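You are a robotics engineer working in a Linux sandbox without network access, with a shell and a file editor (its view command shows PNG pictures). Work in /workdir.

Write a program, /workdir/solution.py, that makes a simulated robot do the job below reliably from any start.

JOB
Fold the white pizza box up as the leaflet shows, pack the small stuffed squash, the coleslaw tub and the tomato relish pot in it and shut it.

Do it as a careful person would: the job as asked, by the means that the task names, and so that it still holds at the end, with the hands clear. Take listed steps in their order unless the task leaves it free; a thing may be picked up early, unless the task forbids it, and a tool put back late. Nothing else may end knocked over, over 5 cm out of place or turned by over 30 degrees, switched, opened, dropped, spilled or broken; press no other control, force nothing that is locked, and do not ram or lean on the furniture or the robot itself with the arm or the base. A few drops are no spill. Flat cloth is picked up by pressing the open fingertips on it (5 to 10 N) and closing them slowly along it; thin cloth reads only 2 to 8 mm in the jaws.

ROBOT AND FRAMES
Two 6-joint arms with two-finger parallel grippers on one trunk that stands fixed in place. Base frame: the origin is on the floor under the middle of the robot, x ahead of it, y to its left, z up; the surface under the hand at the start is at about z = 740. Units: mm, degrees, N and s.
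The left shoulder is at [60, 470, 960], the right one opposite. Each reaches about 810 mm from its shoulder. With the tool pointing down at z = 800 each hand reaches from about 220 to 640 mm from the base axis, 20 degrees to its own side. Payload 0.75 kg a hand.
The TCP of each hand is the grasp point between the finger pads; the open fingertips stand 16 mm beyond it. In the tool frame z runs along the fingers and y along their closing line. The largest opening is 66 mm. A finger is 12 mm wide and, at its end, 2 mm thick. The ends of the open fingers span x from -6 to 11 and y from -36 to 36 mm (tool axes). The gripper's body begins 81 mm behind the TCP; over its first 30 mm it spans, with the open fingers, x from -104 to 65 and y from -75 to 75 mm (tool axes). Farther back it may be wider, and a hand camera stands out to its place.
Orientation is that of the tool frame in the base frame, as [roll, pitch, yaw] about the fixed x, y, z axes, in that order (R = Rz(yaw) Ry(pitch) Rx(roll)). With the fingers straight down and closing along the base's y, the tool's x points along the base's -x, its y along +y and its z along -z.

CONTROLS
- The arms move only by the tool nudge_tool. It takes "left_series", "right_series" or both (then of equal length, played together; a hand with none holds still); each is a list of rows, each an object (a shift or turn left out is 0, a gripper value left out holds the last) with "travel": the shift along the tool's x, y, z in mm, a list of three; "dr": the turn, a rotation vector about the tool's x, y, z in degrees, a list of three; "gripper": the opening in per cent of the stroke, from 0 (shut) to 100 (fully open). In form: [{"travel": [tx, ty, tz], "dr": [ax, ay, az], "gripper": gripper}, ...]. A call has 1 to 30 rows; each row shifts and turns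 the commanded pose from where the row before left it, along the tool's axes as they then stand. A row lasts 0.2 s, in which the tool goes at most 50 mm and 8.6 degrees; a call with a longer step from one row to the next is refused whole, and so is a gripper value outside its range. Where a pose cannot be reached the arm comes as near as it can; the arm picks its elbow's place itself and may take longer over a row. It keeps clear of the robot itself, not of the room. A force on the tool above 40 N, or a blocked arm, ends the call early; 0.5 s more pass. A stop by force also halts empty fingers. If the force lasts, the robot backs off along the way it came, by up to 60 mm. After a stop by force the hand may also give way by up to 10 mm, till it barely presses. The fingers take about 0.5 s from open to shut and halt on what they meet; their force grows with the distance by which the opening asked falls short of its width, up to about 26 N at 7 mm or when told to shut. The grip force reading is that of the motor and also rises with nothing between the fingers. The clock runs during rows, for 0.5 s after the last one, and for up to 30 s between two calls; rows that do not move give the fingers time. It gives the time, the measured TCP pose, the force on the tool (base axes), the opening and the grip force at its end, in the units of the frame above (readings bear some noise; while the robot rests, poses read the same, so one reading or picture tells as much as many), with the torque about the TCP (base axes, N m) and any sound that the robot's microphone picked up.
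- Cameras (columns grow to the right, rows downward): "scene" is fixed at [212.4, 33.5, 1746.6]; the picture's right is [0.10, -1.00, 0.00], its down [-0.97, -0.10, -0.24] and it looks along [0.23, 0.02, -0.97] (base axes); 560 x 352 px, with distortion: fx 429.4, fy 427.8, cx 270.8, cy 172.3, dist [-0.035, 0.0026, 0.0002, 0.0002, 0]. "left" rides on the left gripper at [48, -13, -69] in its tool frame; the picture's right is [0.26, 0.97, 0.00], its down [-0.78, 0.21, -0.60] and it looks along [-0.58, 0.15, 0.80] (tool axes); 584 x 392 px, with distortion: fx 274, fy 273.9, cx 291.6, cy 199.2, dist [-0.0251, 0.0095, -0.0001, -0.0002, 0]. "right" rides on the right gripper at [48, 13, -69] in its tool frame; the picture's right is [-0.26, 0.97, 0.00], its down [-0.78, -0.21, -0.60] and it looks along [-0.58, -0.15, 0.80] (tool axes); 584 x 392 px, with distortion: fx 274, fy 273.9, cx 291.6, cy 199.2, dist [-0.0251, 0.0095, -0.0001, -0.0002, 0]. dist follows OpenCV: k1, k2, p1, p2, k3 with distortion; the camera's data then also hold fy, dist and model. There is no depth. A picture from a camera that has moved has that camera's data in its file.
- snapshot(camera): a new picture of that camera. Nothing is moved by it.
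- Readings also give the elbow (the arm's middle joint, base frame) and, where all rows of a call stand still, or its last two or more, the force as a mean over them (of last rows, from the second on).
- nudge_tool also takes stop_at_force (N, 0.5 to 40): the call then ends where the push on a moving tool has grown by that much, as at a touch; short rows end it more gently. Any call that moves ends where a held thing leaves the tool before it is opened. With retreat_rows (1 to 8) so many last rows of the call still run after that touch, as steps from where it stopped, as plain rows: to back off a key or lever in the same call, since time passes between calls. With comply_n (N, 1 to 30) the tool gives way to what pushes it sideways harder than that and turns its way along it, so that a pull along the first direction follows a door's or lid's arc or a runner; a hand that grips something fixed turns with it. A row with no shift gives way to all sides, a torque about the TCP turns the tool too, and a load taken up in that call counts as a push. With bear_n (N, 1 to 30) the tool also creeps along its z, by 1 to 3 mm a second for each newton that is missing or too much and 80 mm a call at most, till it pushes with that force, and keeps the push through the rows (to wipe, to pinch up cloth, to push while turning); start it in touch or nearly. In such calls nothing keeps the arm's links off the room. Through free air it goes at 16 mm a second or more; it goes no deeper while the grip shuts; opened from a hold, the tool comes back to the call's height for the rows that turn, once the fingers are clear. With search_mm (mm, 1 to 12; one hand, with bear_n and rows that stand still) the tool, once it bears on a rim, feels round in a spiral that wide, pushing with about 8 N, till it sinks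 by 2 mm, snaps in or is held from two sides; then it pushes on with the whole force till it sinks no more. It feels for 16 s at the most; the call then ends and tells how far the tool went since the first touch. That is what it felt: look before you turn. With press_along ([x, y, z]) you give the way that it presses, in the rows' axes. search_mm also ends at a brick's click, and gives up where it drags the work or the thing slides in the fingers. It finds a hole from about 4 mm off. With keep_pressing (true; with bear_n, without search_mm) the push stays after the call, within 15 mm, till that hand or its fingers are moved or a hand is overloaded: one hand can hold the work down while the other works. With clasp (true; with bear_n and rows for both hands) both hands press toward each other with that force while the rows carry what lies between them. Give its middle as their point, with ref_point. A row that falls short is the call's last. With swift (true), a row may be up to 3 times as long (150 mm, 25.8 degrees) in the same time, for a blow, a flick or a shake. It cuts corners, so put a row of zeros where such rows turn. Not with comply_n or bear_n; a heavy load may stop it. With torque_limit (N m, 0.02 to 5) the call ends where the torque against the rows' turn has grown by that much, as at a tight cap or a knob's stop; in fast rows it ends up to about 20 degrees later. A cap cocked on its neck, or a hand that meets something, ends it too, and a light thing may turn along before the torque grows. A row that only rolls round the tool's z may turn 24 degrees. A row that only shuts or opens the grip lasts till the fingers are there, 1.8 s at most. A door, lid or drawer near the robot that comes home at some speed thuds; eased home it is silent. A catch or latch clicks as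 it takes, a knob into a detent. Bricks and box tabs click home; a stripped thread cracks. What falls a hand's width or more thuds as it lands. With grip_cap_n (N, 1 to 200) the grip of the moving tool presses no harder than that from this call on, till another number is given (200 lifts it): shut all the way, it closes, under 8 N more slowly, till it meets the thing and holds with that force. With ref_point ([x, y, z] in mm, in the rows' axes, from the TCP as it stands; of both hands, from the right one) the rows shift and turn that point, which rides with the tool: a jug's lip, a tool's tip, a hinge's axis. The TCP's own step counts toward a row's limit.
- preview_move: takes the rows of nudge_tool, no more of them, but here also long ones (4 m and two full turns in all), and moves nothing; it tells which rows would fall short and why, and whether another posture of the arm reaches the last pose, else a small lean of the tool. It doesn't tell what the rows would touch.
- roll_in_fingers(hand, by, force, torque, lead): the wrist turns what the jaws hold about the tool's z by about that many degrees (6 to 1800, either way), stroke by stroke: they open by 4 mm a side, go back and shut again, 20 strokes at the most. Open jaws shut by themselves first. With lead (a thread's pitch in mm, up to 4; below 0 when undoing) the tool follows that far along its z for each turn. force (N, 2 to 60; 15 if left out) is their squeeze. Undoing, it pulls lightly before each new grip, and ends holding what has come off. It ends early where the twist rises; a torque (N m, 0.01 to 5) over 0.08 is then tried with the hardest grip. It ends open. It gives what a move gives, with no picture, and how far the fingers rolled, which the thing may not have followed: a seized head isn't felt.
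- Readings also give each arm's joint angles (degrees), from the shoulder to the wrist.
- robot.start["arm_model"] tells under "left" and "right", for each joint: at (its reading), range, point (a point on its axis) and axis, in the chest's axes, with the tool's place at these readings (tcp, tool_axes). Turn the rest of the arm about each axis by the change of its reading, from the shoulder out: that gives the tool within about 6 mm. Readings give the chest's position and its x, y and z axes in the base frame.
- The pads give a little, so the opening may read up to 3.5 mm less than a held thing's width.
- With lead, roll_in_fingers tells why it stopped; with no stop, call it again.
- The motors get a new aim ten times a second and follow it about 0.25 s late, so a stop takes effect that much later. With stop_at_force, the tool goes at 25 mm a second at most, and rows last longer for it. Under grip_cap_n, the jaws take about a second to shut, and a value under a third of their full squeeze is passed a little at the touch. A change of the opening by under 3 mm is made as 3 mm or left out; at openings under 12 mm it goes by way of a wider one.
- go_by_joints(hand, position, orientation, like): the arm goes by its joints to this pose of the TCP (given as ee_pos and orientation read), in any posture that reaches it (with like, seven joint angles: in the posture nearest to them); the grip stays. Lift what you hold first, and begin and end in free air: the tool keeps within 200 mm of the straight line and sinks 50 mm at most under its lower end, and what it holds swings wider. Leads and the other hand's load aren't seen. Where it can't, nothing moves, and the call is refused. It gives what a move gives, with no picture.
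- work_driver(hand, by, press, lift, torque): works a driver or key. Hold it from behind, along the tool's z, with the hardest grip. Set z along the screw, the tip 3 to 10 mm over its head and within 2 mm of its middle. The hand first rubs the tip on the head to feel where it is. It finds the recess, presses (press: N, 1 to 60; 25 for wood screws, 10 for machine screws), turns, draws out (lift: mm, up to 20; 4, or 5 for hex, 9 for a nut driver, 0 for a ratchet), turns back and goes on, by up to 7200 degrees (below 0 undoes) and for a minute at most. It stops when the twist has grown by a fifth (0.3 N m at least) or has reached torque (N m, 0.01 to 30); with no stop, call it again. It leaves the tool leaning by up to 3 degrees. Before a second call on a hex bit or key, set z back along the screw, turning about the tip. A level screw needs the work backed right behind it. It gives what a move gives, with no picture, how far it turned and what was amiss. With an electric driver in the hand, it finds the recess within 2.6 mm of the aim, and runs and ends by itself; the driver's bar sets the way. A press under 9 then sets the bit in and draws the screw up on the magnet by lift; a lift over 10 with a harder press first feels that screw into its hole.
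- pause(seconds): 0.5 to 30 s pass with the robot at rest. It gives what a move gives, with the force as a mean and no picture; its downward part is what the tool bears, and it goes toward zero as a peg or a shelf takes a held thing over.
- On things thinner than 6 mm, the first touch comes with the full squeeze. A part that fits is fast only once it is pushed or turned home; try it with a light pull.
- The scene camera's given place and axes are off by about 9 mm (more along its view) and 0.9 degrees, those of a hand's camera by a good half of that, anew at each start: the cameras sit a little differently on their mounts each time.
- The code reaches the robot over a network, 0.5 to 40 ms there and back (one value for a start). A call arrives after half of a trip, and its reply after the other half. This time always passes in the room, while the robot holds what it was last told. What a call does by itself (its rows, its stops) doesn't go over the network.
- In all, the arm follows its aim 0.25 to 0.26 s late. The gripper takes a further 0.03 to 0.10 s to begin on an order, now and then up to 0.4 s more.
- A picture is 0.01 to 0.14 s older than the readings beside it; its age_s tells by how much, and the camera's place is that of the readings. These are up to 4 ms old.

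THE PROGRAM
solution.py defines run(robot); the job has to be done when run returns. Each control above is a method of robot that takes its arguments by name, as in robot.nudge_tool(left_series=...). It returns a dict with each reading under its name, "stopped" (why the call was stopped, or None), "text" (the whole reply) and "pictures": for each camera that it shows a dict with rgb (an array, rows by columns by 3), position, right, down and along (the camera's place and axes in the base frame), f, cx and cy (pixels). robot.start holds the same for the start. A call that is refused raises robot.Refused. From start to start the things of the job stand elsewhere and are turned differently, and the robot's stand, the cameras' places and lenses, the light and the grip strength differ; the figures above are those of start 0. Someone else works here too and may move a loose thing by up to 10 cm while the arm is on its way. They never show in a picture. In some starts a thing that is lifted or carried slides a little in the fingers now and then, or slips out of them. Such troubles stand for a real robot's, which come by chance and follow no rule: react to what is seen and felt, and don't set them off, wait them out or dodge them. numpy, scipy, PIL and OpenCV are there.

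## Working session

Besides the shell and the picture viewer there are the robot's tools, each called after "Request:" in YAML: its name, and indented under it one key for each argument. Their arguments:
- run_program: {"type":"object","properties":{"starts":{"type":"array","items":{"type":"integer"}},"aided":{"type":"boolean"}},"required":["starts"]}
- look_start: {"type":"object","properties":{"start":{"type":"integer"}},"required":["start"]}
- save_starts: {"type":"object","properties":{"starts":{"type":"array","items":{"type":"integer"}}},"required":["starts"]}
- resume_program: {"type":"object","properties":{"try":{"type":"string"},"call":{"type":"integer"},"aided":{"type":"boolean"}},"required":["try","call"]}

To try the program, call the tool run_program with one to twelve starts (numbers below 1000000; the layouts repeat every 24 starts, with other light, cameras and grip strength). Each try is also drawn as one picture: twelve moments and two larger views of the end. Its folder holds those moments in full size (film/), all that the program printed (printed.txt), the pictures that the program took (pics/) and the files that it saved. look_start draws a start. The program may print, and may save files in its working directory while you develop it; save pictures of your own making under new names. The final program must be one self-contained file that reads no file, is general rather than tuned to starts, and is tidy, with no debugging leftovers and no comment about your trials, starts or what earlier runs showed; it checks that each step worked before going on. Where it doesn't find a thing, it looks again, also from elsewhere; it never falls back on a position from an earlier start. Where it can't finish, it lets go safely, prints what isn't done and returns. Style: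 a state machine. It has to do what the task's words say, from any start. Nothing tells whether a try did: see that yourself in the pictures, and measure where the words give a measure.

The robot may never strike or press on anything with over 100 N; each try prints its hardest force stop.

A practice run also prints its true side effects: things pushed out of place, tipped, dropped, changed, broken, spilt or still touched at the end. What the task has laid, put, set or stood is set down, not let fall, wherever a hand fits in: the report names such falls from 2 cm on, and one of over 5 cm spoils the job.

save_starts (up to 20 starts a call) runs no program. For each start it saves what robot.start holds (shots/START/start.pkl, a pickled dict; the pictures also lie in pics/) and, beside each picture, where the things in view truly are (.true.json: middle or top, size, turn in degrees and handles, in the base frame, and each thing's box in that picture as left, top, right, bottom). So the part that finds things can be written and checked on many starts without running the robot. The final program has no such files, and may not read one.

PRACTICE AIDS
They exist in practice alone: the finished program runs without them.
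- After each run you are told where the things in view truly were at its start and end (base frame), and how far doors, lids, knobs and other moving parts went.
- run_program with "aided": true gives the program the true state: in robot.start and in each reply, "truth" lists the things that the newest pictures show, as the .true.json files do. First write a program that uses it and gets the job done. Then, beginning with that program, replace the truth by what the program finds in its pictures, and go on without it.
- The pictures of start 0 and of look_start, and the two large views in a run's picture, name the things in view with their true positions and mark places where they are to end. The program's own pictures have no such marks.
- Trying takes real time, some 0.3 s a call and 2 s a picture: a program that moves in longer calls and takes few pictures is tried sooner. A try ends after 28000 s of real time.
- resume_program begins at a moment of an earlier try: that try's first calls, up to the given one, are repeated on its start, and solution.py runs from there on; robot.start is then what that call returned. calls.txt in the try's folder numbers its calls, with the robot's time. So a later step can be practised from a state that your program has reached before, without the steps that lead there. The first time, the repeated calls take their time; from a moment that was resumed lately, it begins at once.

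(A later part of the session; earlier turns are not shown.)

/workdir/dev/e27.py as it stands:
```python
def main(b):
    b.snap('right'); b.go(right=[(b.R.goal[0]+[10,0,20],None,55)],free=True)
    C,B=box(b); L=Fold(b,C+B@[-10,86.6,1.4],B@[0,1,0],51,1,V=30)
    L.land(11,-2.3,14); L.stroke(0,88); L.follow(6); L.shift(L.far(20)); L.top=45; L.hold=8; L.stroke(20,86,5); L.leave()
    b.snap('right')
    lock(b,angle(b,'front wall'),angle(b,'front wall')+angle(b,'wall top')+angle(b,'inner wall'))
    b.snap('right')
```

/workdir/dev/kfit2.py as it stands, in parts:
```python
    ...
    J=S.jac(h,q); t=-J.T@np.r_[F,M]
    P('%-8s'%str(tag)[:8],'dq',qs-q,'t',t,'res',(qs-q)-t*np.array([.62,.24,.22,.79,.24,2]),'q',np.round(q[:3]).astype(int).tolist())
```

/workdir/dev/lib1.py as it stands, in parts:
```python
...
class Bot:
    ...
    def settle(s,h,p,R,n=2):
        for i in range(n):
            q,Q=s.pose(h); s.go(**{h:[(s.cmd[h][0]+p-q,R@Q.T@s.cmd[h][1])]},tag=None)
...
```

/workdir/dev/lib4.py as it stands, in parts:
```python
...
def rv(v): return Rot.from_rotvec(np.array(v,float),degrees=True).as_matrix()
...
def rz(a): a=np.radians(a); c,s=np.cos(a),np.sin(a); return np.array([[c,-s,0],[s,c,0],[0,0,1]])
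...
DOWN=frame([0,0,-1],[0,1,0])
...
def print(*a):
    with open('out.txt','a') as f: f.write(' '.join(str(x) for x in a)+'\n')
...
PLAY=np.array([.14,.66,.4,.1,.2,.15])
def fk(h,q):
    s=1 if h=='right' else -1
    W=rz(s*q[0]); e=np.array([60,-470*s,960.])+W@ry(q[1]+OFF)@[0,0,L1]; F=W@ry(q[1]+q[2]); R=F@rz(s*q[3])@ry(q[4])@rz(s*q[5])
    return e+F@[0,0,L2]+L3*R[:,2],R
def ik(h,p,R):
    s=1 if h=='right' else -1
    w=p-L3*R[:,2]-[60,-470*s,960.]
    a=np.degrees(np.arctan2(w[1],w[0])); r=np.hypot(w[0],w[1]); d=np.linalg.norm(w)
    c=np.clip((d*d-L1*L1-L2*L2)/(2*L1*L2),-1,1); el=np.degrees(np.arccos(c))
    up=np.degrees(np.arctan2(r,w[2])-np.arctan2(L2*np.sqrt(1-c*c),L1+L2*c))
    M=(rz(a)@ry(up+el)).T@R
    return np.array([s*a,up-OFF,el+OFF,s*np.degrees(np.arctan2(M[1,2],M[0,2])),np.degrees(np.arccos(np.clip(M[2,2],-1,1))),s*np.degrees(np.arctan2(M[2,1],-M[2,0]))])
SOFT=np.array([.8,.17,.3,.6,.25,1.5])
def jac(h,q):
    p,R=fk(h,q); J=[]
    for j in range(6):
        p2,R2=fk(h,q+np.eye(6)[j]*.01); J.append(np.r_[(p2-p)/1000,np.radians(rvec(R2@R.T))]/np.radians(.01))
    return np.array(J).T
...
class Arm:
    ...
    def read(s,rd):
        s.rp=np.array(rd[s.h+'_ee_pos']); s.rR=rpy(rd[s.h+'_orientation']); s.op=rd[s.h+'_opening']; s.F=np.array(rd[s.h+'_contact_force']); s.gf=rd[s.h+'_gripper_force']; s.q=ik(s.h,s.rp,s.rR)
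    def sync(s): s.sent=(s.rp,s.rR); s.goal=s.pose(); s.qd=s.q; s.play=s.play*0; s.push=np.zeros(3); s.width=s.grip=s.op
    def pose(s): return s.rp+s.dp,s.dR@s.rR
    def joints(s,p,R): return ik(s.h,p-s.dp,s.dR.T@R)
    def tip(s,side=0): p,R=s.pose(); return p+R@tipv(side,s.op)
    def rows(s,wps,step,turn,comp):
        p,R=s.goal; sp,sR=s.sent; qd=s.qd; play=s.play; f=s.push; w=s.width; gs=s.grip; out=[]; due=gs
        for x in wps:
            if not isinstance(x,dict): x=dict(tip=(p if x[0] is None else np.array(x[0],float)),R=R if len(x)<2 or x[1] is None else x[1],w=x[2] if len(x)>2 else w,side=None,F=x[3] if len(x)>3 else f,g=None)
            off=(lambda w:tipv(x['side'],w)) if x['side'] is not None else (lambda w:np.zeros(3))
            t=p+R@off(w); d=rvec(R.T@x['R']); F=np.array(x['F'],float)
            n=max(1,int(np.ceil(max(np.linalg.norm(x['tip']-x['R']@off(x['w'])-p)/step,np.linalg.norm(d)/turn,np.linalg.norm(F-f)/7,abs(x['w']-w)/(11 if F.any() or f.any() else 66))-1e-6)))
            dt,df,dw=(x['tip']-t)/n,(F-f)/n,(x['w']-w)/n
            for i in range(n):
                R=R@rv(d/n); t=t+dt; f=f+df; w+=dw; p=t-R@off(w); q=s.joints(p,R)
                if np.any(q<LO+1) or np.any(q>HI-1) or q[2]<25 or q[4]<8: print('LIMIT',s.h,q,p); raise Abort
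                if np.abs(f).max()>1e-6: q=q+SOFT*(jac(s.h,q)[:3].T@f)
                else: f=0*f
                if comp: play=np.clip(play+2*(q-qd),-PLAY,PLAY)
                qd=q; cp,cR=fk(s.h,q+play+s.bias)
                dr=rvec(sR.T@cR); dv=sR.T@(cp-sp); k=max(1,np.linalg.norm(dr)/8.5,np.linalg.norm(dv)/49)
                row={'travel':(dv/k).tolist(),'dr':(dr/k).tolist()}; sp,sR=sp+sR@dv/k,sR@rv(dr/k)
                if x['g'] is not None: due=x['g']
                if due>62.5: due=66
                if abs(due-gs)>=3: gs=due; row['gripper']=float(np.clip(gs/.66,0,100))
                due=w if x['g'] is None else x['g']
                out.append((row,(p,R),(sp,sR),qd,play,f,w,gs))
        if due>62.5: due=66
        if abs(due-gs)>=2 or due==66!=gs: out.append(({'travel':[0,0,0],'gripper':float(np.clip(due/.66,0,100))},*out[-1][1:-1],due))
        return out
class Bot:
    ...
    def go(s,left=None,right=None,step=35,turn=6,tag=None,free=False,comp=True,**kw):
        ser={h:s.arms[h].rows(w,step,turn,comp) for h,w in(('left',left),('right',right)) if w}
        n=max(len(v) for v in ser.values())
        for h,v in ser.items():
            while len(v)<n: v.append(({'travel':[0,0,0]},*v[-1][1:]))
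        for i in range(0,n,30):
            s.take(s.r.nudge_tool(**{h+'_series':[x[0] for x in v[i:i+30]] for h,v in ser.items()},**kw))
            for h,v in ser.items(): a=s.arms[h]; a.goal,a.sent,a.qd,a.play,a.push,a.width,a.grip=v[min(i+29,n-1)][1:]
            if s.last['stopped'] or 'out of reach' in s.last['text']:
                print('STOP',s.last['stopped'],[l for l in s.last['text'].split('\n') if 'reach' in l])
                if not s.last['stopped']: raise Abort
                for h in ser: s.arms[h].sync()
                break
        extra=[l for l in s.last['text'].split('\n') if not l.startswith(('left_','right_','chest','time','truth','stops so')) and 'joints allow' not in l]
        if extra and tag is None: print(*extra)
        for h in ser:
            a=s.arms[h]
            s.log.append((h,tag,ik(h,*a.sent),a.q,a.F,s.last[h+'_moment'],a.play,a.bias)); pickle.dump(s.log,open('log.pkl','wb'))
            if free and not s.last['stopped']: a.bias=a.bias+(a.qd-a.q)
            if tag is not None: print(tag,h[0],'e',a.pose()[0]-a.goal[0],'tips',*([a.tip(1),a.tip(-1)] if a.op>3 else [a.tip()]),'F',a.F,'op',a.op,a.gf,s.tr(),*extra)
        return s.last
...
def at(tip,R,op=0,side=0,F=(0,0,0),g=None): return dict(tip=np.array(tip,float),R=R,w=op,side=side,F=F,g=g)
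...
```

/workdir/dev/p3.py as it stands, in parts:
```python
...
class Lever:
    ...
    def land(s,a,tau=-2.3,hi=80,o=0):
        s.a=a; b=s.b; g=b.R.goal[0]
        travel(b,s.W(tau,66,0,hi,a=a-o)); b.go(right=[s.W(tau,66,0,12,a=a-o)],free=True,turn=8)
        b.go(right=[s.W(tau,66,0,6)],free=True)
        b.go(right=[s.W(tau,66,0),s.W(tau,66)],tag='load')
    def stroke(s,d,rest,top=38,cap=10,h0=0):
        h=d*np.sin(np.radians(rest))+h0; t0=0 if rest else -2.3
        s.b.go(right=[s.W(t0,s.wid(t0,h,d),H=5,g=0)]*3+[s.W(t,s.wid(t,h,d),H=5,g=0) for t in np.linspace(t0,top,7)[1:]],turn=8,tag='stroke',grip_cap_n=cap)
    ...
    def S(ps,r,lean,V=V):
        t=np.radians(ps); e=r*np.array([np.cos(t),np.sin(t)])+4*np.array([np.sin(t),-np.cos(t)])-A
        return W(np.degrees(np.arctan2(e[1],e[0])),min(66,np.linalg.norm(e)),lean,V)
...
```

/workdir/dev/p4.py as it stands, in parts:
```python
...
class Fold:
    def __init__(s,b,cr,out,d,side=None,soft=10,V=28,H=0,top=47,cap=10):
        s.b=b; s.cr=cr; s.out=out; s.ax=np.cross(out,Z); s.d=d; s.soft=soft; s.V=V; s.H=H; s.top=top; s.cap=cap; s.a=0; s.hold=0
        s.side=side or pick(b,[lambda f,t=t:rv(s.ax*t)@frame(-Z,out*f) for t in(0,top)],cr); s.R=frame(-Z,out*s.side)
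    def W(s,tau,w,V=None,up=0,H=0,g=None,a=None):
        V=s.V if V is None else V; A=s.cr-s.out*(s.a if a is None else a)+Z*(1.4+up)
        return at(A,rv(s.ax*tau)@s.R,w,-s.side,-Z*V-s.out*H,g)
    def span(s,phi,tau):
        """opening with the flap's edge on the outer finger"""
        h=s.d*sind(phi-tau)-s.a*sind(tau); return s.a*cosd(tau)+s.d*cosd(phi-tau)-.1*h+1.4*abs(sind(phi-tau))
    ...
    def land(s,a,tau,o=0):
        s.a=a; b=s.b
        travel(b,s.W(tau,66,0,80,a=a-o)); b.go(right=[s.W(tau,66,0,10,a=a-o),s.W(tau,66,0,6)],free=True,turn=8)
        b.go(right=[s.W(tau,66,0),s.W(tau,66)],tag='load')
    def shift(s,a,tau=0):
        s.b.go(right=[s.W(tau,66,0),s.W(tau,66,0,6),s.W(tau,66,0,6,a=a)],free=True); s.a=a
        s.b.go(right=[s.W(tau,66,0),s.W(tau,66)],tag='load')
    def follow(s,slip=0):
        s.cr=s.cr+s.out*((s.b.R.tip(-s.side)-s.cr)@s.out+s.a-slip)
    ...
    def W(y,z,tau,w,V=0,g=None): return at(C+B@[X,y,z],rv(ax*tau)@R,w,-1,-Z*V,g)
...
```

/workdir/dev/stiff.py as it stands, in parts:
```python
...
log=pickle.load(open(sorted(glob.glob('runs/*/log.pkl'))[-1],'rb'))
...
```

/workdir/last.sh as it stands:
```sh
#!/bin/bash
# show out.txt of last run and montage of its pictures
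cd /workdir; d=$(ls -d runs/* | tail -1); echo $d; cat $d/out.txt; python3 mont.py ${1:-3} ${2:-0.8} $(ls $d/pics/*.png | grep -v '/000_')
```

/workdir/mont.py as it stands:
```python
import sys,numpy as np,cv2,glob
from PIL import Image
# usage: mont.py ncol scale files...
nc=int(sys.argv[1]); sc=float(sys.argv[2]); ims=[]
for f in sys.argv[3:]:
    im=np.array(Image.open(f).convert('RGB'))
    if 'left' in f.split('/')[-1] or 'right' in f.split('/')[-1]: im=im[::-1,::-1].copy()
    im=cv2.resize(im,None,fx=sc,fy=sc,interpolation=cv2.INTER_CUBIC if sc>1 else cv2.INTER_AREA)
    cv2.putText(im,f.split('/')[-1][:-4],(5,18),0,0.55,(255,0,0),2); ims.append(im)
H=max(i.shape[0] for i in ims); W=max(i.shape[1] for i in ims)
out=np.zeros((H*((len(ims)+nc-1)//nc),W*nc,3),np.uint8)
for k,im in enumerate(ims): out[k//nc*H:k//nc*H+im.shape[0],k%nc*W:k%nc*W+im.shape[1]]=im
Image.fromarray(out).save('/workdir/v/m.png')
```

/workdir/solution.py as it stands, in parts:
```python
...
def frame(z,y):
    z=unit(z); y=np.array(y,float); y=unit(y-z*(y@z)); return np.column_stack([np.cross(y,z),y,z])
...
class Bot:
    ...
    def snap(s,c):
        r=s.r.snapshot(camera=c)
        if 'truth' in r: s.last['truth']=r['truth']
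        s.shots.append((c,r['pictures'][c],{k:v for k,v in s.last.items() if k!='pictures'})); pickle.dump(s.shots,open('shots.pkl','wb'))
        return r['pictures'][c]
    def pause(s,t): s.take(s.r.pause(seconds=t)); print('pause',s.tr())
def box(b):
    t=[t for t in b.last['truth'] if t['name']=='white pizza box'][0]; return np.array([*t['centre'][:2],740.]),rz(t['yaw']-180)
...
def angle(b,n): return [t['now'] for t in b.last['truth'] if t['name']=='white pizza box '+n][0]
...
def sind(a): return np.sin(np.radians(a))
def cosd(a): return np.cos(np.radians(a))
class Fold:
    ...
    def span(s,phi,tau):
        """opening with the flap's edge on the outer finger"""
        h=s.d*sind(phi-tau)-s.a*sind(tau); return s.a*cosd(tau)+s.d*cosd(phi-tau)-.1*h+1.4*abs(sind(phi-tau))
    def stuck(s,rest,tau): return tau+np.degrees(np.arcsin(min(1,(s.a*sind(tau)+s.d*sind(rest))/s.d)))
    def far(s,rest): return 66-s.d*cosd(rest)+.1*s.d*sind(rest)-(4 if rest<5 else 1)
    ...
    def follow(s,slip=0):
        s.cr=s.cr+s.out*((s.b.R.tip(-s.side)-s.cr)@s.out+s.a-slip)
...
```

```bash
cd /workdir && python3 - <<'EOF'
s=open('dev/lib4.py').read()
s=s.replace("play=np.clip(play+2*(q-qd),-PLAY,PLAY)","play=np.clip(play+4*(q-qd),-PLAY,PLAY)")
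s=s.replace("if free and not s.last['stopped']: a.bias=a.bias+(a.qd-a.q)","""if free and not s.last['stopped'] and np.linalg.norm(a.F)<9:
                m=abs(a.play)>.95*PLAY; a.bias=a.bias+m*a.gain*(a.qd-a.q); a.gain=np.where(m,.6,a.gain)""")
s=s.replace("s.play=s.play*0; s.push","s.play=s.play*0; s.bias=np.zeros(6); s.gain=np.ones(6); s.push")
s=s.replace("    def pose(s): return s.rp","""    def settle(s,V):
        \"\"\"take the pose and push that are read as the aim\"\"\"
        s.goal=s.pose(); s.qd=s.q; s.push=np.array([0,0,-V]); s.bias=ik(s.h,*s.sent)-s.q-s.play-SOFT*(jac(s.h,s.q)[:3].T@s.push)
    def pose(s): return s.rp""")
open('dev/lib5.py','w').write(s)
s=open('dev/p4.py').read()
s=s.replace("""        b.go(right=[s.W(tau,66,0),s.W(tau,66)],tag='load')
    def shift""","""        s.load(tau)
    def load(s,tau):
        b=s.b; a=b.R; b.go(right=[s.W(tau,66,0)]+[s.W(tau,66,16)]*3,tag='touch')
        s.cr=s.cr+Z*(a.tip(-s.side)[2]-s.cr[2]-1.4); s.dV=.8*(a.F[2]-16)
        b.go(right=[s.W(tau,66)]*3,tag='load %.0f %.1f'%(s.dV,s.cr[2]))
    def shift""")
s=s.replace("        s.b.go(right=[s.W(tau,66,0),s.W(tau,66)],tag='load')\n","        s.load(tau)\n")
s=s.replace("s.a=0; s.hold=0","s.a=0; s.hold=0; s.dV=0")
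s=s.replace("V=s.V if V is None else V; A=s.cr-s.out*(s.a if a is None else a)+Z*(1.4+up)\n        return at(A,rv(s.ax*tau)@s.R,w,-s.side,-Z*V-s.out*H,g)\n    def span","V=s.V if V is None else V; A=s.cr-s.out*(s.a if a is None else a)+Z*(1.4+up)\n        if V>17: V=V-s.dV\n        return at(A,rv(s.ax*tau)@s.R,w,-s.side,-Z*V-s.out*H,g)\n    def span")
open('dev/p5.py','w').write(s)
EOF
cat dev/lib5.py dev/p3.py dev/p5.py dev/e27.py > solution.py; grep -n "dV" dev/p5.py
```

```text
5:        s.b=b; s.cr=cr; s.out=out; s.ax=np.cross(out,Z); s.d=d; s.soft=soft; s.V=V; s.H=H; s.top=top; s.cap=cap; s.a=0; s.hold=0; s.dV=0
9:        if V>17: V=V-s.dV
22:        s.cr=s.cr+Z*(a.tip(-s.side)[2]-s.cr[2]-1.4); s.dV=.8*(a.F[2]-16)
23:        b.go(right=[s.W(tau,66)]*3,tag='load %.0f %.1f'%(s.dV,s.cr[2]))
```

Request:
resume_program:
  try: "runs/042_start12"
  call: 110
  aided: true

```text
start 12: the program ran to its end; ended at 289 s after 32 calls; force stops 0; side effects: none; picture: runs/044_start12/film.png
truly, at the start (base frame, mm): white pizza box middle [422.0, -164.0, 741.0], turned -180.0 degrees; small stuffed squash middle [593.0, 152.0, 768.0], turned -86.0 degrees; white pizza box inside top [422.0, -165.0, 743.0], turned -180.0 degrees; coleslaw tub middle [473.0, 145.0, 769.0], turned -86.0 degrees; tomato relish pot middle [396.0, 140.0, 765.0], turned -86.0 degrees; cherry cheese board middle [518.0, 147.0, 745.0], turned -86.0 degrees; white pizza box right side middle [296.0, -164.0, 741.0], turned to -0.0 degrees (shut 90.0, open 0.0); white pizza box back wall middle [422.0, -275.0, 741.0], turned to -0.0 degrees (shut 90.0, open 0.0); white pizza box front wall middle [422.0, -53.0, 741.0], turned to -0.0 degrees (shut 90.0, open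 0.0); white pizza box right back ear middle [296.0, -275.0, 741.0], turned to 0.0 degrees (shut 90.0, open 0.0); white pizza box right front ear middle [296.0, -52.0, 741.0], turned to -0.0 degrees (shut 90.0, open 0.0); white pizza box wall top middle [421.0, -25.0, 741.0], turned to -0.0 degrees (shut 90.0, open 0.0); white pizza box left side middle [548.0, -163.0, 741.0], turned to 0.0 degrees (shut 90.0, open 0.0); white pizza box inner wall middle [421.0, 3.0, 741.0], turned to -0.0 degrees (shut 90.0, open 0.0); white pizza box left back ear middle [548.0, -274.0, 741.0], turned to 0.0 degrees (shut 90.0, open 0.0); white pizza box left front ear middle [548.0, -51.0, 741.0], turned to -0.0 degrees (shut 90.0, open 0.0)
truly, at the end (base frame, mm): white pizza box middle [404.0, -335.0, 742.0], turned -175.0 degrees; small stuffed squash middle [593.0, 152.0, 768.0], turned -86.0 degrees; white pizza box inside top [404.0, -336.0, 743.0], turned -175.0 degrees; coleslaw tub middle [473.0, 145.0, 769.0], turned -86.0 degrees; tomato relish pot middle [396.0, 140.0, 765.0], turned -86.0 degrees; white pizza box inner wall middle [391.0, -206.0, 783.0], turned to 1.5 degrees (shut 90.0, open 0.0); white pizza box wall top middle [391.0, -201.0, 756.0], turned to 85.5 degrees (shut 90.0, open 0.0); white pizza box front wall middle [393.0, -225.0, 747.0], turned to 12.9 degrees (shut 90.0, open 0.0); white pizza box right front ear middle [317.0, -249.0, 770.0], turned to 69.1 degrees (shut 90.0, open 0.0); white pizza box left front ear middle [471.0, -233.0, 768.0], turned to 67.3 degrees (shut 90.0, open 0.0); white pizza box right side middle [299.0, -345.0, 766.0], turned to 81.5 degrees (shut 90.0, open 0.0); white pizza box left side middle [506.0, -325.0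, 766.0], turned to 85.5 degrees (shut 90.0, open 0.0); cherry cheese board middle [518.0, 147.0, 745.0], turned -86.0 degrees; white pizza box right back ear middle [332.0, -438.0, 769.0], turned to 61.2 degrees (shut 90.0, open 0.0); white pizza box left back ear middle [491.0, -422.0, 768.0], turned to 63.8 degrees (shut 90.0, open 0.0); white pizza box back wall middle [414.0, -445.0, 742.0], turned to -0.2 degrees (shut 90.0, open 0.0)
truly, parts that move: white pizza box right side turns from 90 (shut) to 0 (open) degrees: -0 at the start, -0 to 88.8 on the way, 81.5 at the end; white pizza box back wall turns from 90 (shut) to 0 (open) degrees: -0 at the start, -0.4 to -0 on the way, -0.2 at the end; white pizza box front wall turns from 90 (shut) to 0 (open) degrees: -0 at the start, -0 to 72 on the way, 12.9 at the end; white pizza box right back ear turns from 90 (shut) to 0 (open) degrees: 0 at the start, 0 to 61.2 on the way, 61.2 at the end; white pizza box right front ear turns from 90 (shut) to 0 (open) degrees: -0 at the start, -0 to 98.2 on the way, 69.1 at the end; white pizza box wall top turns from 90 (shut) to 0 (open) degrees: -0 at the start, -0 to 153.6 on the way, 85.5 at the end; white pizza box left side turns from 90 (shut) to 0 (open) degrees: 0 at the start, 0 to 90.9 on the way, 85.5 at the end; white pizza box inner wall turns from 90 (shut) to 0 (open) degrees: -0 at the start, -0 to 7.1 on the way, 1.5 at the end
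```

```bash
cd /workdir && ./last.sh 2 0.9
```

```text
runs/044_start12
touch r e [-1.9 -1.6 -0.2] tips [377.7 -115.7 740.0] [383.7 -180.9 742.6] F [0.6 0.2 23.0] op 65.5 0.0 iw=2 rfe=69 lfe=67 rs=81 ls=85 lbe=64 box 402,-255,741 5 0
load 6 741.2 r e [-1.8 -1.6 -0.1] tips [377.8 -115.7 739.9] [383.8 -180.9 742.5] F [2.6 3.4 31.5] op 65.5 0.0 box 402,-255,741 5 0
grip r e [-2.2 -0.5 -0.1] tips [377.7 -117.9 740.0] [383.5 -180.4 742.4] F [4.3 5.6 18.9] op 62.8 8.7 box 402,-255,741 5 0
stroke r e [-8.9 3.0 -3.7] tips [373.1 -139.1 775.6] [375.9 -173.5 741.7] F [4.4 6.2 16.4] op 48.4 4.4 fw=46 rfe=73 lfe=73 rs=75 ls=75 box 401,-259,741 5 0
back 53 r e [-5.2 4.4 0.1] tips [374.4 -109.8 743.0] [380.4 -174.6 742.4] F [-1.3 0.9 13.2] op 65.1 0.1 fw=21 rfe=69 lfe=67 box 401,-261,742 5 0
touch r e [-0.5 -1.7 -0.1] tips [379.9 -124.0 742.5] [385.7 -189.6 742.5] F [2.6 3.6 18.6] op 65.9 0.0 box 401,-262,741 5 0
load 2 741.1 r e [-0.5 -1.9 -0.1] tips [380.0 -124.4 742.4] [385.7 -189.6 742.4] F [3.3 3.8 28.9] op 65.5 0.1 box 401,-262,741 5 0
grip r e [-0.3 -3.7 -0.2] tips [380.3 -128.6 742.2] [385.7 -189.6 742.4] F [4.4 1.4 30.9] op 61.2 0.1 box 401,-262,741 5 0
stroke r e [-5.6 -0.1 -1.5] tips [377.0 -152.5 777.0] [380.7 -187.6 741.2] F [2.1 -0.5 22.6] op 50.3 1.1 fw=72 rfe=90 lfe=90 rs=72 ls=72 box 401,-262,741 5 0
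pause box 401,-262,741 5 0
back 82 r e [-0.2 1.0 0.1] tips [380.3 -121.3 742.9] [385.8 -186.6 742.4] F [-0.4 -0.3 15.6] op 65.5 0.1 fw=36 rfe=69 lfe=67 box 401,-262,741 5 0
left r e [-1.5 -0.3 -1.5] tips [378.4 -116.6 824.5] [384.0 -182.2 821.0] F [0.3 -0.5 -2.2] op 65.9 0.1 box 401,-262,741 5 0
pre r e [2.6 0.1 1.4] tips [378.9 -92.8 778.1] [383.3 -146.4 816.3] F [1.6 1.1 1.7] op 65.9 0.1 wt=76 box 401,-262,741 5 0
1 r e [-0.7 -0.9 -3.3] tips [377.1 -113.1 768.2] [381.4 -161.0 802.2] F [3.7 6.9 -1.9] op 58.9 0.1 wt=87 fw=38 box 401,-268,741 6 0
2 r e [-3.4 -0.5 -5.0] tips [378.0 -156.2 778.1] [381.4 -191.2 802.7] F [3.2 6.0 -1.0] op 42.9 0.2 wt=92 fw=41 rfe=73 lfe=72 ls=75 box 402,-291,742 6 0
3 r e [-4.9 1.8 -0.5] tips [377.9 -165.7 780.6] [381.2 -201.6 799.4] F [3.0 5.1 3.9] op 40.6 0.3 wt=98 fw=45 rfe=85 lfe=83 rs=76 ls=78 box 401,-293,741 6 0
3b r e [-5.0 3.0 1.1] tips [378.5 -172.5 779.1] [381.6 -208.0 792.0] F [2.9 4.7 7.0] op 37.8 0.9 iw=4 wt=110 fw=47 rfe=98 lfe=93 rs=87 ls=89 box 401,-293,741 6 0
4 r e [-5.8 8.0 10.7] tips [378.0 -170.1 782.8] [381.1 -204.7 790.3] F [-2.2 3.3 17.2] op 35.5 1.4 wt=112 fw=42 rfe=93 lfe=88 rs=89 ls=91 box 401,-293,742 6 0
5 r e [-1.5 1.9 7.3] tips [382.4 -175.9 768.4] [384.7 -203.9 768.0] F [1.0 1.2 5.7] op 28.1 0.1 iw=7 wt=139 fw=13 rfe=96 lfe=97 rs=87 box 405,-305,742 5 0
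6 r e [-1.7 -1.9 0.9] tips [382.1 -181.0 755.0] [383.2 -195.0 753.9] F [-0.1 -0.3 3.6] op 14.0 0.1 fw=0 wt=154 rfe=95 lfe=95 rs=84 ls=88 box 405,-305,742 5 0
7 r e [-1.2 -1.6 0.6] tips [382.9 -183.7 752.9] F [1.0 0.4 6.0] op 0.0 18.0 iw=4 wt=146 rfe=89 lfe=89 box 405,-304,742 5 0
open r e [-3.1 1.9 1.9] tips [380.0 -169.3 757.0] [381.7 -189.0 755.8] F [-2.4 -1.0 3.7] op 19.9 0.0 wt=134 rfe=83 rs=82 ls=86 box 404,-312,742 5 0
up r e [-4.1 -0.1 -1.0] tips [376.9 -147.6 839.2] [382.4 -212.8 838.8] F [1.5 0.5 -1.8] op 65.5 0.1 iw=2 wt=86 fw=13 rfe=69 box 404,-335,742 5 0
```

```bash
cd /workdir
cat > dev/q2.py <<'EOF'
import numpy as np
from scipy.optimize import fsolve
sd=lambda a:np.sin(np.radians(a)); cd=lambda a:np.cos(np.radians(a))
def M(t,rest,mx): return 400*min(1+(t-mx)/400,(t-rest)/(mx-rest))
def tip(a,b,r): return 49*cd(a)+r*cd(a+b)+1.4*sd(a+b),49*sd(a)+r*sd(a+b)-1.4*cd(a+b)
for a0,b0,bm in((52,77,143),(52,63,123),(52,63,143),(45,63,123),(52,52,103)):
  for r,mu in((45,.45),(30,.45),(20,.45),(30,.3)):
    s=''
    for de in(130,145,160,170,180):
        def f(x):
            a,V=x; y,z=tip(a,de-a,r); H=mu*(V+1)
            return [H*z-V*y-M(a,a0,88),H*(z-49*sd(a))-V*(y-49*cd(a))-M(de-a,b0,bm)]
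        a,V=fsolve(f,[70,5]); y,z=tip(a,de-a,r); s+=' | %d: a%.0f V%4.1f (%3.0f,%2.0f)'%(de,a,V,y+86.6,z+1.4)
    print(a0,b0,bm,r,mu,s)
EOF
python3 dev/q2.py
```

```text
52 77 143 45 0.45  | 130: a54 V-0.5 ( 88,76) | 145: a58 V 1.0 ( 76,70) | 160: a64 V 2.2 ( 66,62) | 170: a68 V 3.1 ( 61,56) | 180: a73 V 4.0 ( 56,50)
52 77 143 30 0.45  | 130: a54 V-0.5 ( 97,65) | 145: a58 V 1.6 ( 89,61) | 160: a64 V 3.4 ( 81,57) | 170: a68 V 4.5 ( 75,54) | 180: a74 V 5.8 ( 70,50)
52 77 143 20 0.45  | 130: a54 V-0.6 (104,57) | 145: a58 V 2.7 ( 97,55) | 160: a63 V 5.2 ( 90,53) | 170: a69 V 6.7 ( 85,52) | 180: a75 V 8.0 ( 79,50)
52 77 143 30 0.3  | 130: a53 V-0.4 ( 98,65) | 145: a56 V 2.2 ( 90,61) | 160: a61 V 4.2 ( 83,56) | 170: a65 V 5.4 ( 78,52) | 180: a69 V 6.7 ( 74,49)
52 63 123 45 0.45  | 130: a58 V 1.0 ( 84,78) | 145: a64 V 2.2 ( 72,72) | 160: a71 V 3.4 ( 61,64) | 170: a76 V 4.2 ( 54,58) | 180: a82 V 5.1 ( 49,51)
52 63 123 30 0.45  | 130: a58 V 1.7 ( 94,67) | 145: a64 V 3.5 ( 84,64) | 160: a72 V 5.0 ( 74,59) | 170: a78 V 6.0 ( 68,56) | 180: a84 V 7.1 ( 61,52)
52 63 123 20 0.45  | 130: a57 V 3.0 (101,59) | 145: a64 V 5.4 ( 93,58) | 160: a73 V 7.2 ( 83,56) | 170: a80 V 8.2 ( 76,54) | 180: a89 V 9.1 ( 68,52)
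52 63 123 30 0.3  | 130: a56 V 2.6 ( 96,66) | 145: a61 V 4.5 ( 86,63) | 160: a68 V 6.1 ( 77,58) | 170: a73 V 7.1 ( 71,55) | 180: a80 V 8.1 ( 65,51)
52 63 143 45 0.45  | 130: a57 V 0.7 ( 85,78) | 145: a62 V 1.8 ( 73,72) | 160: a68 V 2.8 ( 64,63) | 170: a72 V 3.6 ( 58,57) | 180: a76 V 4.5 ( 53,50)
52 63 143 30 0.45  | 130: a57 V 1.3 ( 95,66) | 145: a62 V 2.9 ( 86,63) | 160: a68 V 4.3 ( 77,58) | 170: a72 V 5.3 ( 72,55) | 180: a78 V 6.3 ( 67,51)
52 63 143 20 0.45  | 130: a57 V 2.4 (102,58) | 145: a61 V 4.6 ( 95,57) | 160: a68 V 6.4 ( 87,55) | 170: a74 V 7.5 ( 81,53) | 180: a81 V 8.6 ( 74,51)
52 63 143 30 0.3  | 130: a55 V 2.0 ( 96,66) | 145: a59 V 3.7 ( 88,62) | 160: a64 V 5.1 ( 80,57) | 170: a68 V 6.1 ( 76,53) | 180: a73 V 7.2 ( 71,50)
45 63 123 45 0.45  | 130: a54 V 1.6 ( 87,77) | 145: a61 V 2.7 ( 74,71) | 160: a69 V 3.7 ( 63,64) | 170: a74 V 4.4 ( 56,58) | 180: a81 V 5.2 ( 49,51)
45 63 123 30 0.45  | 130: a53 V 2.8 ( 98,65) | 145: a60 V 4.3 ( 87,62) | 160: a69 V 5.5 ( 76,59) | 170: a76 V 6.3 ( 69,56) | 180: a84 V 7.2 ( 62,52)
45 63 123 20 0.45  | 130: a50 V 5.4 (106,55) | 145: a59 V 7.0 ( 96,56) | 160: a70 V 8.0 ( 85,56) | 170: a79 V 8.6 ( 77,54) | 180: a89 V 9.1 ( 68,52)
45 63 123 30 0.3  | 130: a49 V 4.4 (101,62) | 145: a55 V 5.9 ( 91,60) | 160: a64 V 7.0 ( 80,57) | 170: a71 V 7.7 ( 74,54) | 180: a78 V 8.5 ( 67,51)
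52 52 103 45 0.45  | 130: a64 V 2.2 ( 81,81) | 145: a71 V 3.3 ( 67,75) | 160: a79 V 4.4 ( 54,66) | 170: a85 V 5.2 ( 46,59) | 180: a97 V 5.2 ( 35,51)
52 52 103 30 0.45  | 130: a63 V 3.6 ( 90,69) | 145: a71 V 5.0 ( 78,66) | 160: a81 V 6.3 ( 67,61) | 170: a88 V 7.1 ( 59,57) | 180: a104 V 6.2 ( 45,50)
52 52 103 20 0.45  | 130: a63 V 5.8 ( 97,61) | 145: a72 V 7.3 ( 86,61) | 160: a84 V 8.5 ( 74,58) | 170: a96 V 7.9 ( 62,55) | 180: a110 V 6.9 ( 50,49)
52 52 103 30 0.3  | 130: a60 V 5.2 ( 93,68) | 145: a68 V 6.5 ( 81,65) | 160: a77 V 7.6 ( 70,61) | 170: a84 V 8.4 ( 62,57) | 180: a99 V 7.6 ( 49,51)
```

```bash
cd /workdir && cat > dev/e28.py <<'EOF'
def front(b,X=-10):
    C,B=box(b); L=Fold(b,C+B@[X,86.6,1.4],B@[0,1,0],51,1,V=28)
    L.land(11,-2.3,14); L.stroke(0,88)
    C,B=box(b); L.cr=np.r_[(C+B@[X,86.6,1.4])[:2],L.cr[2]]; L.shift(L.far(20))
    top=45; ts=np.linspace(0,top,10); path=[(t,L.span(min(86,L.stuck(20,t),t+45),t)) for t in ts]
    b.go(right=[L.W(*path[0],g=path[0][1]-11)]*3,grip_cap_n=10,tag='grip')
    b.go(right=[L.W(t,w-2,g=w-11) for t,w in path[1:]],tag='stroke')
    C,B=box(b); print('a',(L.cr-b.R.tip(-1))@L.out,(C+B@[X,86.6,1.4]-b.R.tip(-1))@L.out)
    L.a=(C+B@[X,86.6,1.4]-b.R.tip(-1))@L.out-1; L.follow(1)
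    b.go(right=[L.W(t,L.span(86,t)) for t in (45,40,33,26)],tag='up',grip_cap_n=200)
    b.go(right=[L.W(t,L.span(88,t)) for t in (19,12,6,3)],tag='unset'); b.pause(8)
    b.go(right=[L.W(3,40,18),L.W(3,66,14)],tag='open')
    b.go(right=[L.W(3,66,0),L.W(-5,66,0,5,a=L.a-4),L.W(-20,66,0,70,a=L.a-30),L.W(-20,66,0,100,a=L.a-45)],tag='left',free=True)
def lock(b,al,de,X=-10,r=30,slide=12):
    C,B=box(b); out=B@[0,1,0]; ax=np.cross(out,Z); R=frame(-Z,out)
    y0=86.6+49*cosd(al)+r*cosd(de)+2.4*sind(de); z0=1.4+49*sind(al)+r*sind(de)-2.4*cosd(de)
    def W(y,z,tau,w,V=0,H=0,g=None): return at(C+B@[X,y,z],rv(ax*tau)@R,w,-1,-Z*V-out*H,g)
    print('y0',y0,z0)
    b.go(right=[W(y0+22,z0+35,-20,66),W(y0+12,z0+2,-20,66)],free=True,tag='pre')
    b.go(right=[W(y0,z0,-20,66,0),W(88-slide*.3,66,-20,66,3,2)],step=6,tag='1',grip_cap_n=200)
    b.go(right=[W(76-slide*.7,61,-20,60,5,3)],step=6,tag='2')
    b.go(right=[W(63-slide,54,-20,50,7,4)],step=6,tag='3')
    b.go(right=[W(58-slide,47,-14,42,12,4)],step=6,tag='4')
    if b.R.F[2]>28: return
    b.go(right=[W(56-slide,39,-5,37,14,2)],step=6,tag='5')
    if b.R.F[2]>28: return
    b.go(right=[W(57-slide,24,8,31,12)],step=6,tag='6')
    if b.R.F[2]>28: return
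    b.go(right=[W(65-slide,14,8,22,8)],step=6,tag='7')
    b.go(right=[W(77-slide,12,7,8,4,g=0)]*4,step=6,tag='8')
    b.go(right=[W(72-slide,14,3,20)],tag='open'); b.go(right=[W(60-slide,14,0,44),W(60-slide,85,0,44),W(50,100,0,66)],tag='up',free=True)
def main(b):
    b.snap('right'); b.go(right=[(b.R.goal[0]+[10,0,20],None,55)],free=True)
    front(b)
    b.snap('right')
    lock(b,angle(b,'front wall'),angle(b,'front wall')+angle(b,'wall top')+angle(b,'inner wall'))
    b.snap('right')
EOF
cat dev/lib5.py dev/p3.py dev/p5.py dev/e28.py > solution.py
```

```text
(no output)
```

Request:
resume_program:
  try: "runs/042_start12"
  call: 110
  aided: true

```text
start 12: the program ran to its end; ended at 297 s after 32 calls; force stops 0; side effects: none; picture: runs/045_start12/film.png
truly, at the start (base frame, mm): white pizza box middle [422.0, -164.0, 741.0], turned -180.0 degrees; small stuffed squash middle [593.0, 152.0, 768.0], turned -86.0 degrees; white pizza box inside top [422.0, -165.0, 743.0], turned -180.0 degrees; coleslaw tub middle [473.0, 145.0, 769.0], turned -86.0 degrees; tomato relish pot middle [396.0, 140.0, 765.0], turned -86.0 degrees; cherry cheese board middle [518.0, 147.0, 745.0], turned -86.0 degrees; white pizza box right side middle [296.0, -164.0, 741.0], turned to -0.0 degrees (shut 90.0, open 0.0); white pizza box back wall middle [422.0, -275.0, 741.0], turned to -0.0 degrees (shut 90.0, open 0.0); white pizza box front wall middle [422.0, -53.0, 741.0], turned to -0.0 degrees (shut 90.0, open 0.0); white pizza box right back ear middle [296.0, -275.0, 741.0], turned to 0.0 degrees (shut 90.0, open 0.0); white pizza box right front ear middle [296.0, -52.0, 741.0], turned to -0.0 degrees (shut 90.0, open 0.0);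 white pizza box wall top middle [421.0, -25.0, 741.0], turned to -0.0 degrees (shut 90.0, open 0.0); white pizza box left side middle [548.0, -163.0, 741.0], turned to 0.0 degrees (shut 90.0, open 0.0); white pizza box inner wall middle [421.0, 3.0, 741.0], turned to -0.0 degrees (shut 90.0, open 0.0); white pizza box left back ear middle [548.0, -274.0, 741.0], turned to 0.0 degrees (shut 90.0, open 0.0); white pizza box left front ear middle [548.0, -51.0, 741.0], turned to -0.0 degrees (shut 90.0, open 0.0)
truly, at the end (base frame, mm): white pizza box middle [408.0, -383.0, 741.0], turned -172.0 degrees; small stuffed squash middle [593.0, 152.0, 768.0], turned -86.0 degrees; white pizza box inside top [409.0, -385.0, 743.0], turned -172.0 degrees; coleslaw tub middle [473.0, 145.0, 769.0], turned -86.0 degrees; tomato relish pot middle [396.0, 140.0, 765.0], turned -86.0 degrees; white pizza box inner wall middle [391.0, -259.0, 791.0], turned to 1.5 degrees (shut 90.0, open 0.0); white pizza box wall top middle [390.0, -254.0, 764.0], turned to 77.7 degrees (shut 90.0, open 0.0); white pizza box front wall middle [393.0, -275.0, 751.0], turned to 23.2 degrees (shut 90.0, open 0.0); white pizza box left front ear middle [475.0, -278.0, 772.0], turned to 67.1 degrees (shut 90.0, open 0.0); white pizza box right front ear middle [314.0, -302.0, 773.0], turned to 68.9 degrees (shut 90.0, open 0.0); white pizza box left side middle [515.0, -368.0, 765.0], turned to 76.5 degrees (shut 90.0, open 0.0); white pizza box right side middle [301.0, -398.0, 765.0], turned to 74.3 degrees (shut 90.0, open 0.0); cherry cheese board middle [518.0, 147.0, 745.0], turned -86.0 degrees; white pizza box left back ear middle [504.0, -466.0, 771.0], turned to 63.7 degrees (shut 90.0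, open 0.0); white pizza box right back ear middle [338.0, -491.0, 772.0], turned to 61.1 degrees (shut 90.0, open 0.0); white pizza box back wall middle [424.0, -493.0, 741.0], turned to 0.0 degrees (shut 90.0, open 0.0)
truly, parts that move: white pizza box right side turns from 90 (shut) to 0 (open) degrees: -0 at the start, -0 to 81.4 on the way, 74.3 at the end; white pizza box back wall turns from 90 (shut) to 0 (open) degrees: -0 at the start, -1.6 to -0 on the way, 0 at the end; white pizza box front wall turns from 90 (shut) to 0 (open) degrees: -0 at the start, -0 to 81.2 on the way, 23.2 at the end; white pizza box right back ear turns from 90 (shut) to 0 (open) degrees: 0 at the start, 0 to 61.2 on the way, 61.1 at the end; white pizza box right front ear turns from 90 (shut) to 0 (open) degrees: -0 at the start, -0 to 99.8 on the way, 68.9 at the end; white pizza box wall top turns from 90 (shut) to 0 (open) degrees: -0 at the start, -0 to 107.1 on the way, 77.7 at the end; white pizza box left side turns from 90 (shut) to 0 (open) degrees: 0 at the start, 0 to 84.9 on the way, 76.5 at the end; white pizza box inner wall turns from 90 (shut) to 0 (open) degrees: -0 at the start, -0 to 3.3 on the way, 1.5 at the end
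```

```bash
cd /workdir && ./last.sh 2 0.9
```

```text
runs/045_start12
touch r e [-0.7 -1.3 -0.1] tips [379.1 -115.4 740.1] [384.6 -180.6 742.7] F [0.7 0.3 18.8] op 65.5 0.0 iw=2 rfe=69 lfe=67 rs=81 ls=85 lbe=64 box 402,-255,741 5 0
load 2 741.3 r e [-0.6 -1.4 -0.1] tips [379.2 -115.5 740.0] [384.7 -180.7 742.6] F [3.4 4.4 30.7] op 65.5 0.0 box 402,-255,741 5 0
grip r e [-1.1 -0.2 -0.0] tips [378.9 -117.4 740.1] [384.4 -180.4 742.7] F [4.5 5.6 19.7] op 63.2 8.5 box 402,-255,741 5 0
stroke r e [-7.6 2.2 -2.8] tips [374.2 -139.2 777.3] [377.3 -174.9 742.0] F [4.2 5.0 18.4] op 50.3 5.1 fw=50 rfe=75 lfe=75 rs=75 ls=75 box 402,-257,741 5 0
back 53 r e [-3.6 4.4 0.1] tips [376.1 -110.0 743.0] [381.9 -174.4 742.6] F [-1.3 1.9 16.1] op 64.7 0.0 fw=19 rfe=69 lfe=67 box 401,-258,741 5 0
touch r e [-0.7 -0.5 -0.3] tips [378.6 -126.4 742.4] [384.4 -191.6 742.4] F [3.6 3.8 19.5] op 65.5 0.0 box 402,-259,741 5 0
load 3 741.0 r e [-0.7 -0.6 0.0] tips [378.6 -126.5 742.4] [384.5 -191.7 742.4] F [4.4 4.5 29.9] op 65.5 0.0 box 402,-259,741 5 0
grip r e [-0.9 -1.1 -0.2] tips [378.5 -127.8 742.2] [384.4 -191.9 742.2] F [5.1 4.5 29.5] op 64.4 9.2 fw=21 box 402,-259,741 5 0
stroke r e [-6.5 2.5 -1.9] tips [375.6 -154.6 775.3] [378.2 -186.9 742.1] F [5.0 5.3 16.2] op 46.4 6.4 fw=81 rfe=100 lfe=99 rs=73 ls=74 box 402,-259,741 5 0
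a 13.775558253004194 12.69220781216479
STOP stopped in row 5 (right hand): the held thing left the tool; the commanded pose is now the measured one []
up r e [0.0 0.0 0.0] tips [373.7 -146.9 766.5] [376.7 -179.0 745.3] F [-0.4 -1.4 3.5] op 38.6 5.0 fw=58 rfe=78 lfe=78 box 401,-267,742 5 0 stopped in row 5 (right hand): the held thing left the tool; the commanded pose is now the measured one
unset r e [-7.8 12.9 3.4] tips [374.7 -149.3 747.4] [378.3 -186.8 744.8] F [-1.7 5.0 29.3] op 37.8 23.2 fw=25 rfe=69 lfe=67 box 399,-280,742 6 1
pause box 399,-281,743 6 1
open r e [-5.2 -1.9 -0.6] tips [373.9 -123.8 744.9] [379.1 -189.4 742.2] F [-5.4 -4.4 22.1] op 65.9 0.9 fw=1 bw=-2 box 399,-282,743 6 1
left r e [2.1 -0.4 1.6] tips [377.9 -81.3 821.5] [382.5 -142.6 843.9] F [-3.1 -3.9 1.1] op 65.5 0.0 fw=16 bw=-0 box 401,-280,742 5 0
y0 134.10832961287852 44.99933184475446
pre r e [-0.6 1.0 -6.8] tips [372.1 -73.1 757.4] [377.8 -134.2 780.5] F [0.1 0.9 1.3] op 65.5 0.0 wt=77 rbe=61 box 401,-280,742 5 0
1 r e [-1.5 -5.3 -4.1] tips [376.9 -140.5 779.3] [381.7 -201.8 801.9] F [2.2 5.2 -2.3] op 65.5 0.1 wt=80 fw=26 box 404,-325,741 6 0
2 r e [-2.7 -8.3 -4.2] tips [377.3 -165.1 775.9] [382.1 -222.6 797.5] F [3.3 4.3 -1.1] op 61.6 0.0 wt=87 box 405,-341,741 6 0
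3 r e [-2.9 -10.4 -4.2] tips [379.5 -194.1 772.9] [383.2 -240.1 789.9] F [1.7 2.7 -0.2] op 49.1 0.0 wt=101 fw=24 box 407,-355,741 7 0
4 r e [-6.1 -12.8 -6.9] tips [377.3 -207.3 769.9] [380.5 -247.9 780.4] F [4.2 4.5 1.0] op 42.1 0.0 iw=3 wt=107 fw=15 ls=76 box 407,-367,742 7 0
5 r e [-10.1 -11.7 -9.5] tips [373.7 -212.2 766.1] [376.7 -249.0 769.9] F [3.1 2.7 -1.0] op 37.1 0.1 iw=2 wt=86 fw=18 box 408,-382,742 8 0
6 r e [-10.6 -6.1 -6.8] tips [373.7 -212.4 761.3] [376.3 -241.7 757.5] F [2.9 1.9 -0.8] op 29.6 0.2 wt=92 fw=22 box 408,-382,742 8 0
7 r e [-8.2 -3.0 -4.1] tips [376.3 -209.7 752.9] [378.1 -230.8 750.0] F [-0.9 -0.3 0.8] op 21.4 0.0 wt=84 box 408,-383,741 8 0
8 r e [-7.3 -4.0 -0.7] tips [377.7 -216.1 751.8] F [-3.7 -3.3 -0.5] op 0.0 18.2 wt=78 box 408,-383,741 8 0
open r e [-5.3 -1.9 2.3] tips [378.9 -203.3 757.3] [380.6 -222.7 756.3] F [-2.9 -2.7 1.0] op 19.5 0.1 box 408,-383,741 8 0
up r e [-4.5 -0.8 0.9] tips [376.6 -166.4 840.8] [382.2 -231.7 841.0] F [-1.3 0.4 -3.3] op 65.5 0.0 box 408,-383,741 8 0
```

```bash
cd /workdir && cat > dev/kfit3.py <<'EOF'
import sys,pickle,glob,numpy as np
sys.path.insert(0,'/workdir'); import solution as S
import builtins; P=builtins.print
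np.set_printoptions(precision=2,suppress=True,linewidth=220,formatter={'float':lambda v:'%6.2f'%v})
D=[];seg=0
for r in range(30,46):
    for f in glob.glob(f'/workdir/runs/0{r}_start12/log.pkl'):
        seg+=1
        for h,tag,qs,q,F,M,play,bias in pickle.load(open(f,'rb')):
            if h!='right': continue
            if np.abs(qs-q).max()<1e-3: seg+=1; continue
            J=S.jac(h,q); p,R=S.fk(h,q); rad=S.rz(q[0])[:,0]
            D.append((qs-q,-J.T@np.r_[F,M],play,q,seg,R[:,2]@rad,J[2]))
d,t,pl,q,sg,tz,Jz=[np.array(x) for x in zip(*D)]
O=(sg[:,None]==np.unique(sg)).astype(float); P(len(d),O.shape)
sd=lambda a:np.sin(np.radians(a))
for j in range(6):
    for name,G in(('none',np.zeros((len(d),0))),('grav',np.c_[sd(q[:,1]+11.3),sd(q[:,1]+q[:,2]),tz] if j<3 else Jz[:,j:j+1]*5),('fric',np.c_[pl[:,j]/S.PLAY[j]*abs(t[:,j])]),('cross',np.delete(t,j,1))):
        A=np.c_[t[:,j],pl[:,j]/S.PLAY[j],G]; n=A.shape[1]; A=np.c_[A,O]
        c=np.linalg.lstsq(A,d[:,j],rcond=None)[0]; P(j,name,c[:n],'res',round((d[:,j]-A@c).std(),3))
EOF
python3 dev/kfit3.py
```

```text
379 (379, 23)
0 none [  0.60   0.10] res 0.244
0 grav [  0.59   0.10  -0.26   0.47  -0.20] res 0.233
0 fric [  0.58   0.05   0.13] res 0.239
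0 cross [  0.56   0.09   0.02  -0.05   0.14   0.05  -0.14] res 0.224
1 none [  0.19   0.49] res 0.415
1 grav [  0.19   0.47  -0.31  -1.40   0.36] res 0.344
1 fric [  0.22   0.68  -0.05] res 0.372
1 cross [  0.18   0.41   0.01   0.03   0.10  -0.21   0.21] res 0.376
2 none [  0.19   0.28] res 0.351
2 grav [  0.17   0.26   1.84  -0.81  -0.22] res 0.304
2 fric [  0.21   0.35  -0.03] res 0.345
2 cross [  0.14   0.36  -0.02   0.03   0.07  -0.07  -0.13] res 0.336
3 none [  0.86   0.12] res 0.504
3 grav [  1.00   0.11   0.83] res 0.499
3 fric [  0.94   0.06   0.19] res 0.5
3 cross [  0.81   0.12  -0.07   0.02  -0.06   0.15   0.95] res 0.475
4 none [  0.35   0.27] res 0.367
4 grav [  0.23   0.24  -1.27] res 0.319
4 fric [  0.32   0.31  -0.07] res 0.364
4 cross [  0.43   0.29   0.01   0.07  -0.12   0.21  -0.14] res 0.332
5 none [  4.90   0.24] res 0.455
5 grav [  4.90   0.24  -0.00] res 0.455
5 fric [  4.42   0.13   1.44] res 0.428
5 cross [  4.86   0.24  -0.01  -0.01   0.02   0.06  -0.07] res 0.451
```

```bash
cd /workdir && sed -i "s/'res',(qs-q)-t\*np.array(\[.62,.24,.22,.79,.24,2\]),/'play',play[:3],'bias',bias[:3],/; s/np.round(q\[:3\]).astype(int).tolist()/q[:3]/" dev/kfit2.py && python3 dev/kfit2.py 045 | head -16
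```

```text
None     dq [ -0.44   0.03  -0.01   0.33  -0.00  -0.70] t [ -0.01  -1.49  -0.98  -0.03  -0.07  -0.01] play [ -0.14  -0.66  -0.40] bias [  0.00   0.00   0.00] q [ 47.57  34.31  76.53]
None     dq [ -0.34   0.36   0.38   0.09   0.11  -0.28] t [  0.08   0.17   1.61   0.00   1.04  -0.02] play [ -0.14  -0.66   0.40] bias [ -0.30   0.69   0.39] q [ 47.16  32.28  86.36]
None     dq [ -0.36   0.90   0.54  -0.13  -0.19  -0.36] t [ -0.29   0.39   1.37  -0.13   0.76  -0.04] play [ -0.14  -0.66   0.40] bias [ -0.24   0.89   0.14] q [ 45.97  38.45  90.66]
touch    dq [ -0.30   3.40   1.19   0.22   0.05  -0.30] t [  0.16   8.81   4.48   0.25   0.06  -0.04] play [ -0.14   0.66   0.40] bias [ -0.23   1.29   0.14] q [ 45.92  39.65  91.07]
load 2 7 dq [ -0.31   4.20   1.75   0.35   0.15  -0.37] t [ -0.27  15.04   8.81   0.10   0.74  -0.06] play [ -0.14   0.66   0.40] bias [ -0.23   1.29   0.14] q [ 45.93  39.63  91.15]
grip     dq [ -0.43   3.19   2.12   0.20  -0.26  -0.57] t [ -0.36  10.40   7.10   0.01   1.23  -0.01] play [ -0.14  -0.16   0.40] bias [ -0.23   1.29   0.14] q [ 45.87  39.61  91.16]
stroke   dq [ -0.80   3.45   1.53  -1.74  -0.93   0.38] t [ -0.27   8.89   6.08  -2.02  -1.27  -0.00] play [ -0.14   0.66   0.40] bias [ -0.23   1.29   0.14] q [ 26.02  35.03 113.04]
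back 53  dq [ -0.66   3.21   0.78  -0.35   0.43  -0.37] t [ -0.95   7.24   3.55  -0.14  -0.18  -0.09] play [  0.14   0.66  -0.40] bias [ -0.23   1.29   0.14] q [ 45.73  38.87  92.24]
None     dq [ -0.40   0.31   0.77  -0.12  -0.28  -0.59] t [ -0.10   0.12   1.37  -0.06   0.82  -0.04] play [ -0.14  -0.66   0.40] bias [ -0.23   1.29   0.14] q [ 44.17  37.25  94.43]
touch    dq [ -0.38   3.08   1.47   0.01  -0.05  -0.26] t [ -0.08   9.25   5.81   0.32   0.43  -0.03] play [ -0.14   0.66   0.40] bias [ -0.25   1.10   0.28] q [ 44.13  37.60  94.94]
load 3 7 dq [ -0.40   3.88   1.98   0.17   0.04  -0.23] t [ -0.02  13.90   8.28   0.49   0.38  -0.07] play [ -0.14   0.66   0.40] bias [ -0.25   1.10   0.28] q [ 44.15  37.55  95.04]
grip     dq [ -0.41   3.78   1.92   0.27   0.03  -0.41] t [  0.20  13.81   8.38   0.53   0.48  -0.07] play [ -0.14   0.57   0.40] bias [ -0.25   1.10   0.28] q [ 44.13  37.53  95.14]
stroke   dq [ -0.84   3.35   1.33  -2.40  -0.71   0.61] t [ -0.26   8.00   5.85  -2.00  -1.32   0.05] play [ -0.14   0.66   0.40] bias [ -0.25   1.10   0.28] q [ 23.72  34.89 114.77]
up       dq [  0.00   0.00   0.00   0.00   0.00   0.00] t [  0.29   1.33   0.36   0.10  -0.04   0.09] play [  0.00  -0.00  -0.00] bias [  0.00   0.00   0.00] q [ 30.00  32.25 111.87]
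unset    dq [ -1.57   2.93   1.30  -0.89   0.48  -0.68] t [ -2.04  12.92   6.93  -0.66   0.22  -0.07] play [  0.14   0.66  -0.40] bias [  0.00   0.00   0.00] q [ 42.31  34.56 100.21]
open     dq [ -0.13   1.83   0.22  -0.11  -0.66  -0.62] t [ -0.21   8.04   1.58   0.20  -1.83  -0.08] play [  0.14   0.66  -0.40] bias [  0.00   0.00   0.00] q [ 43.65  36.85  96.18]
```

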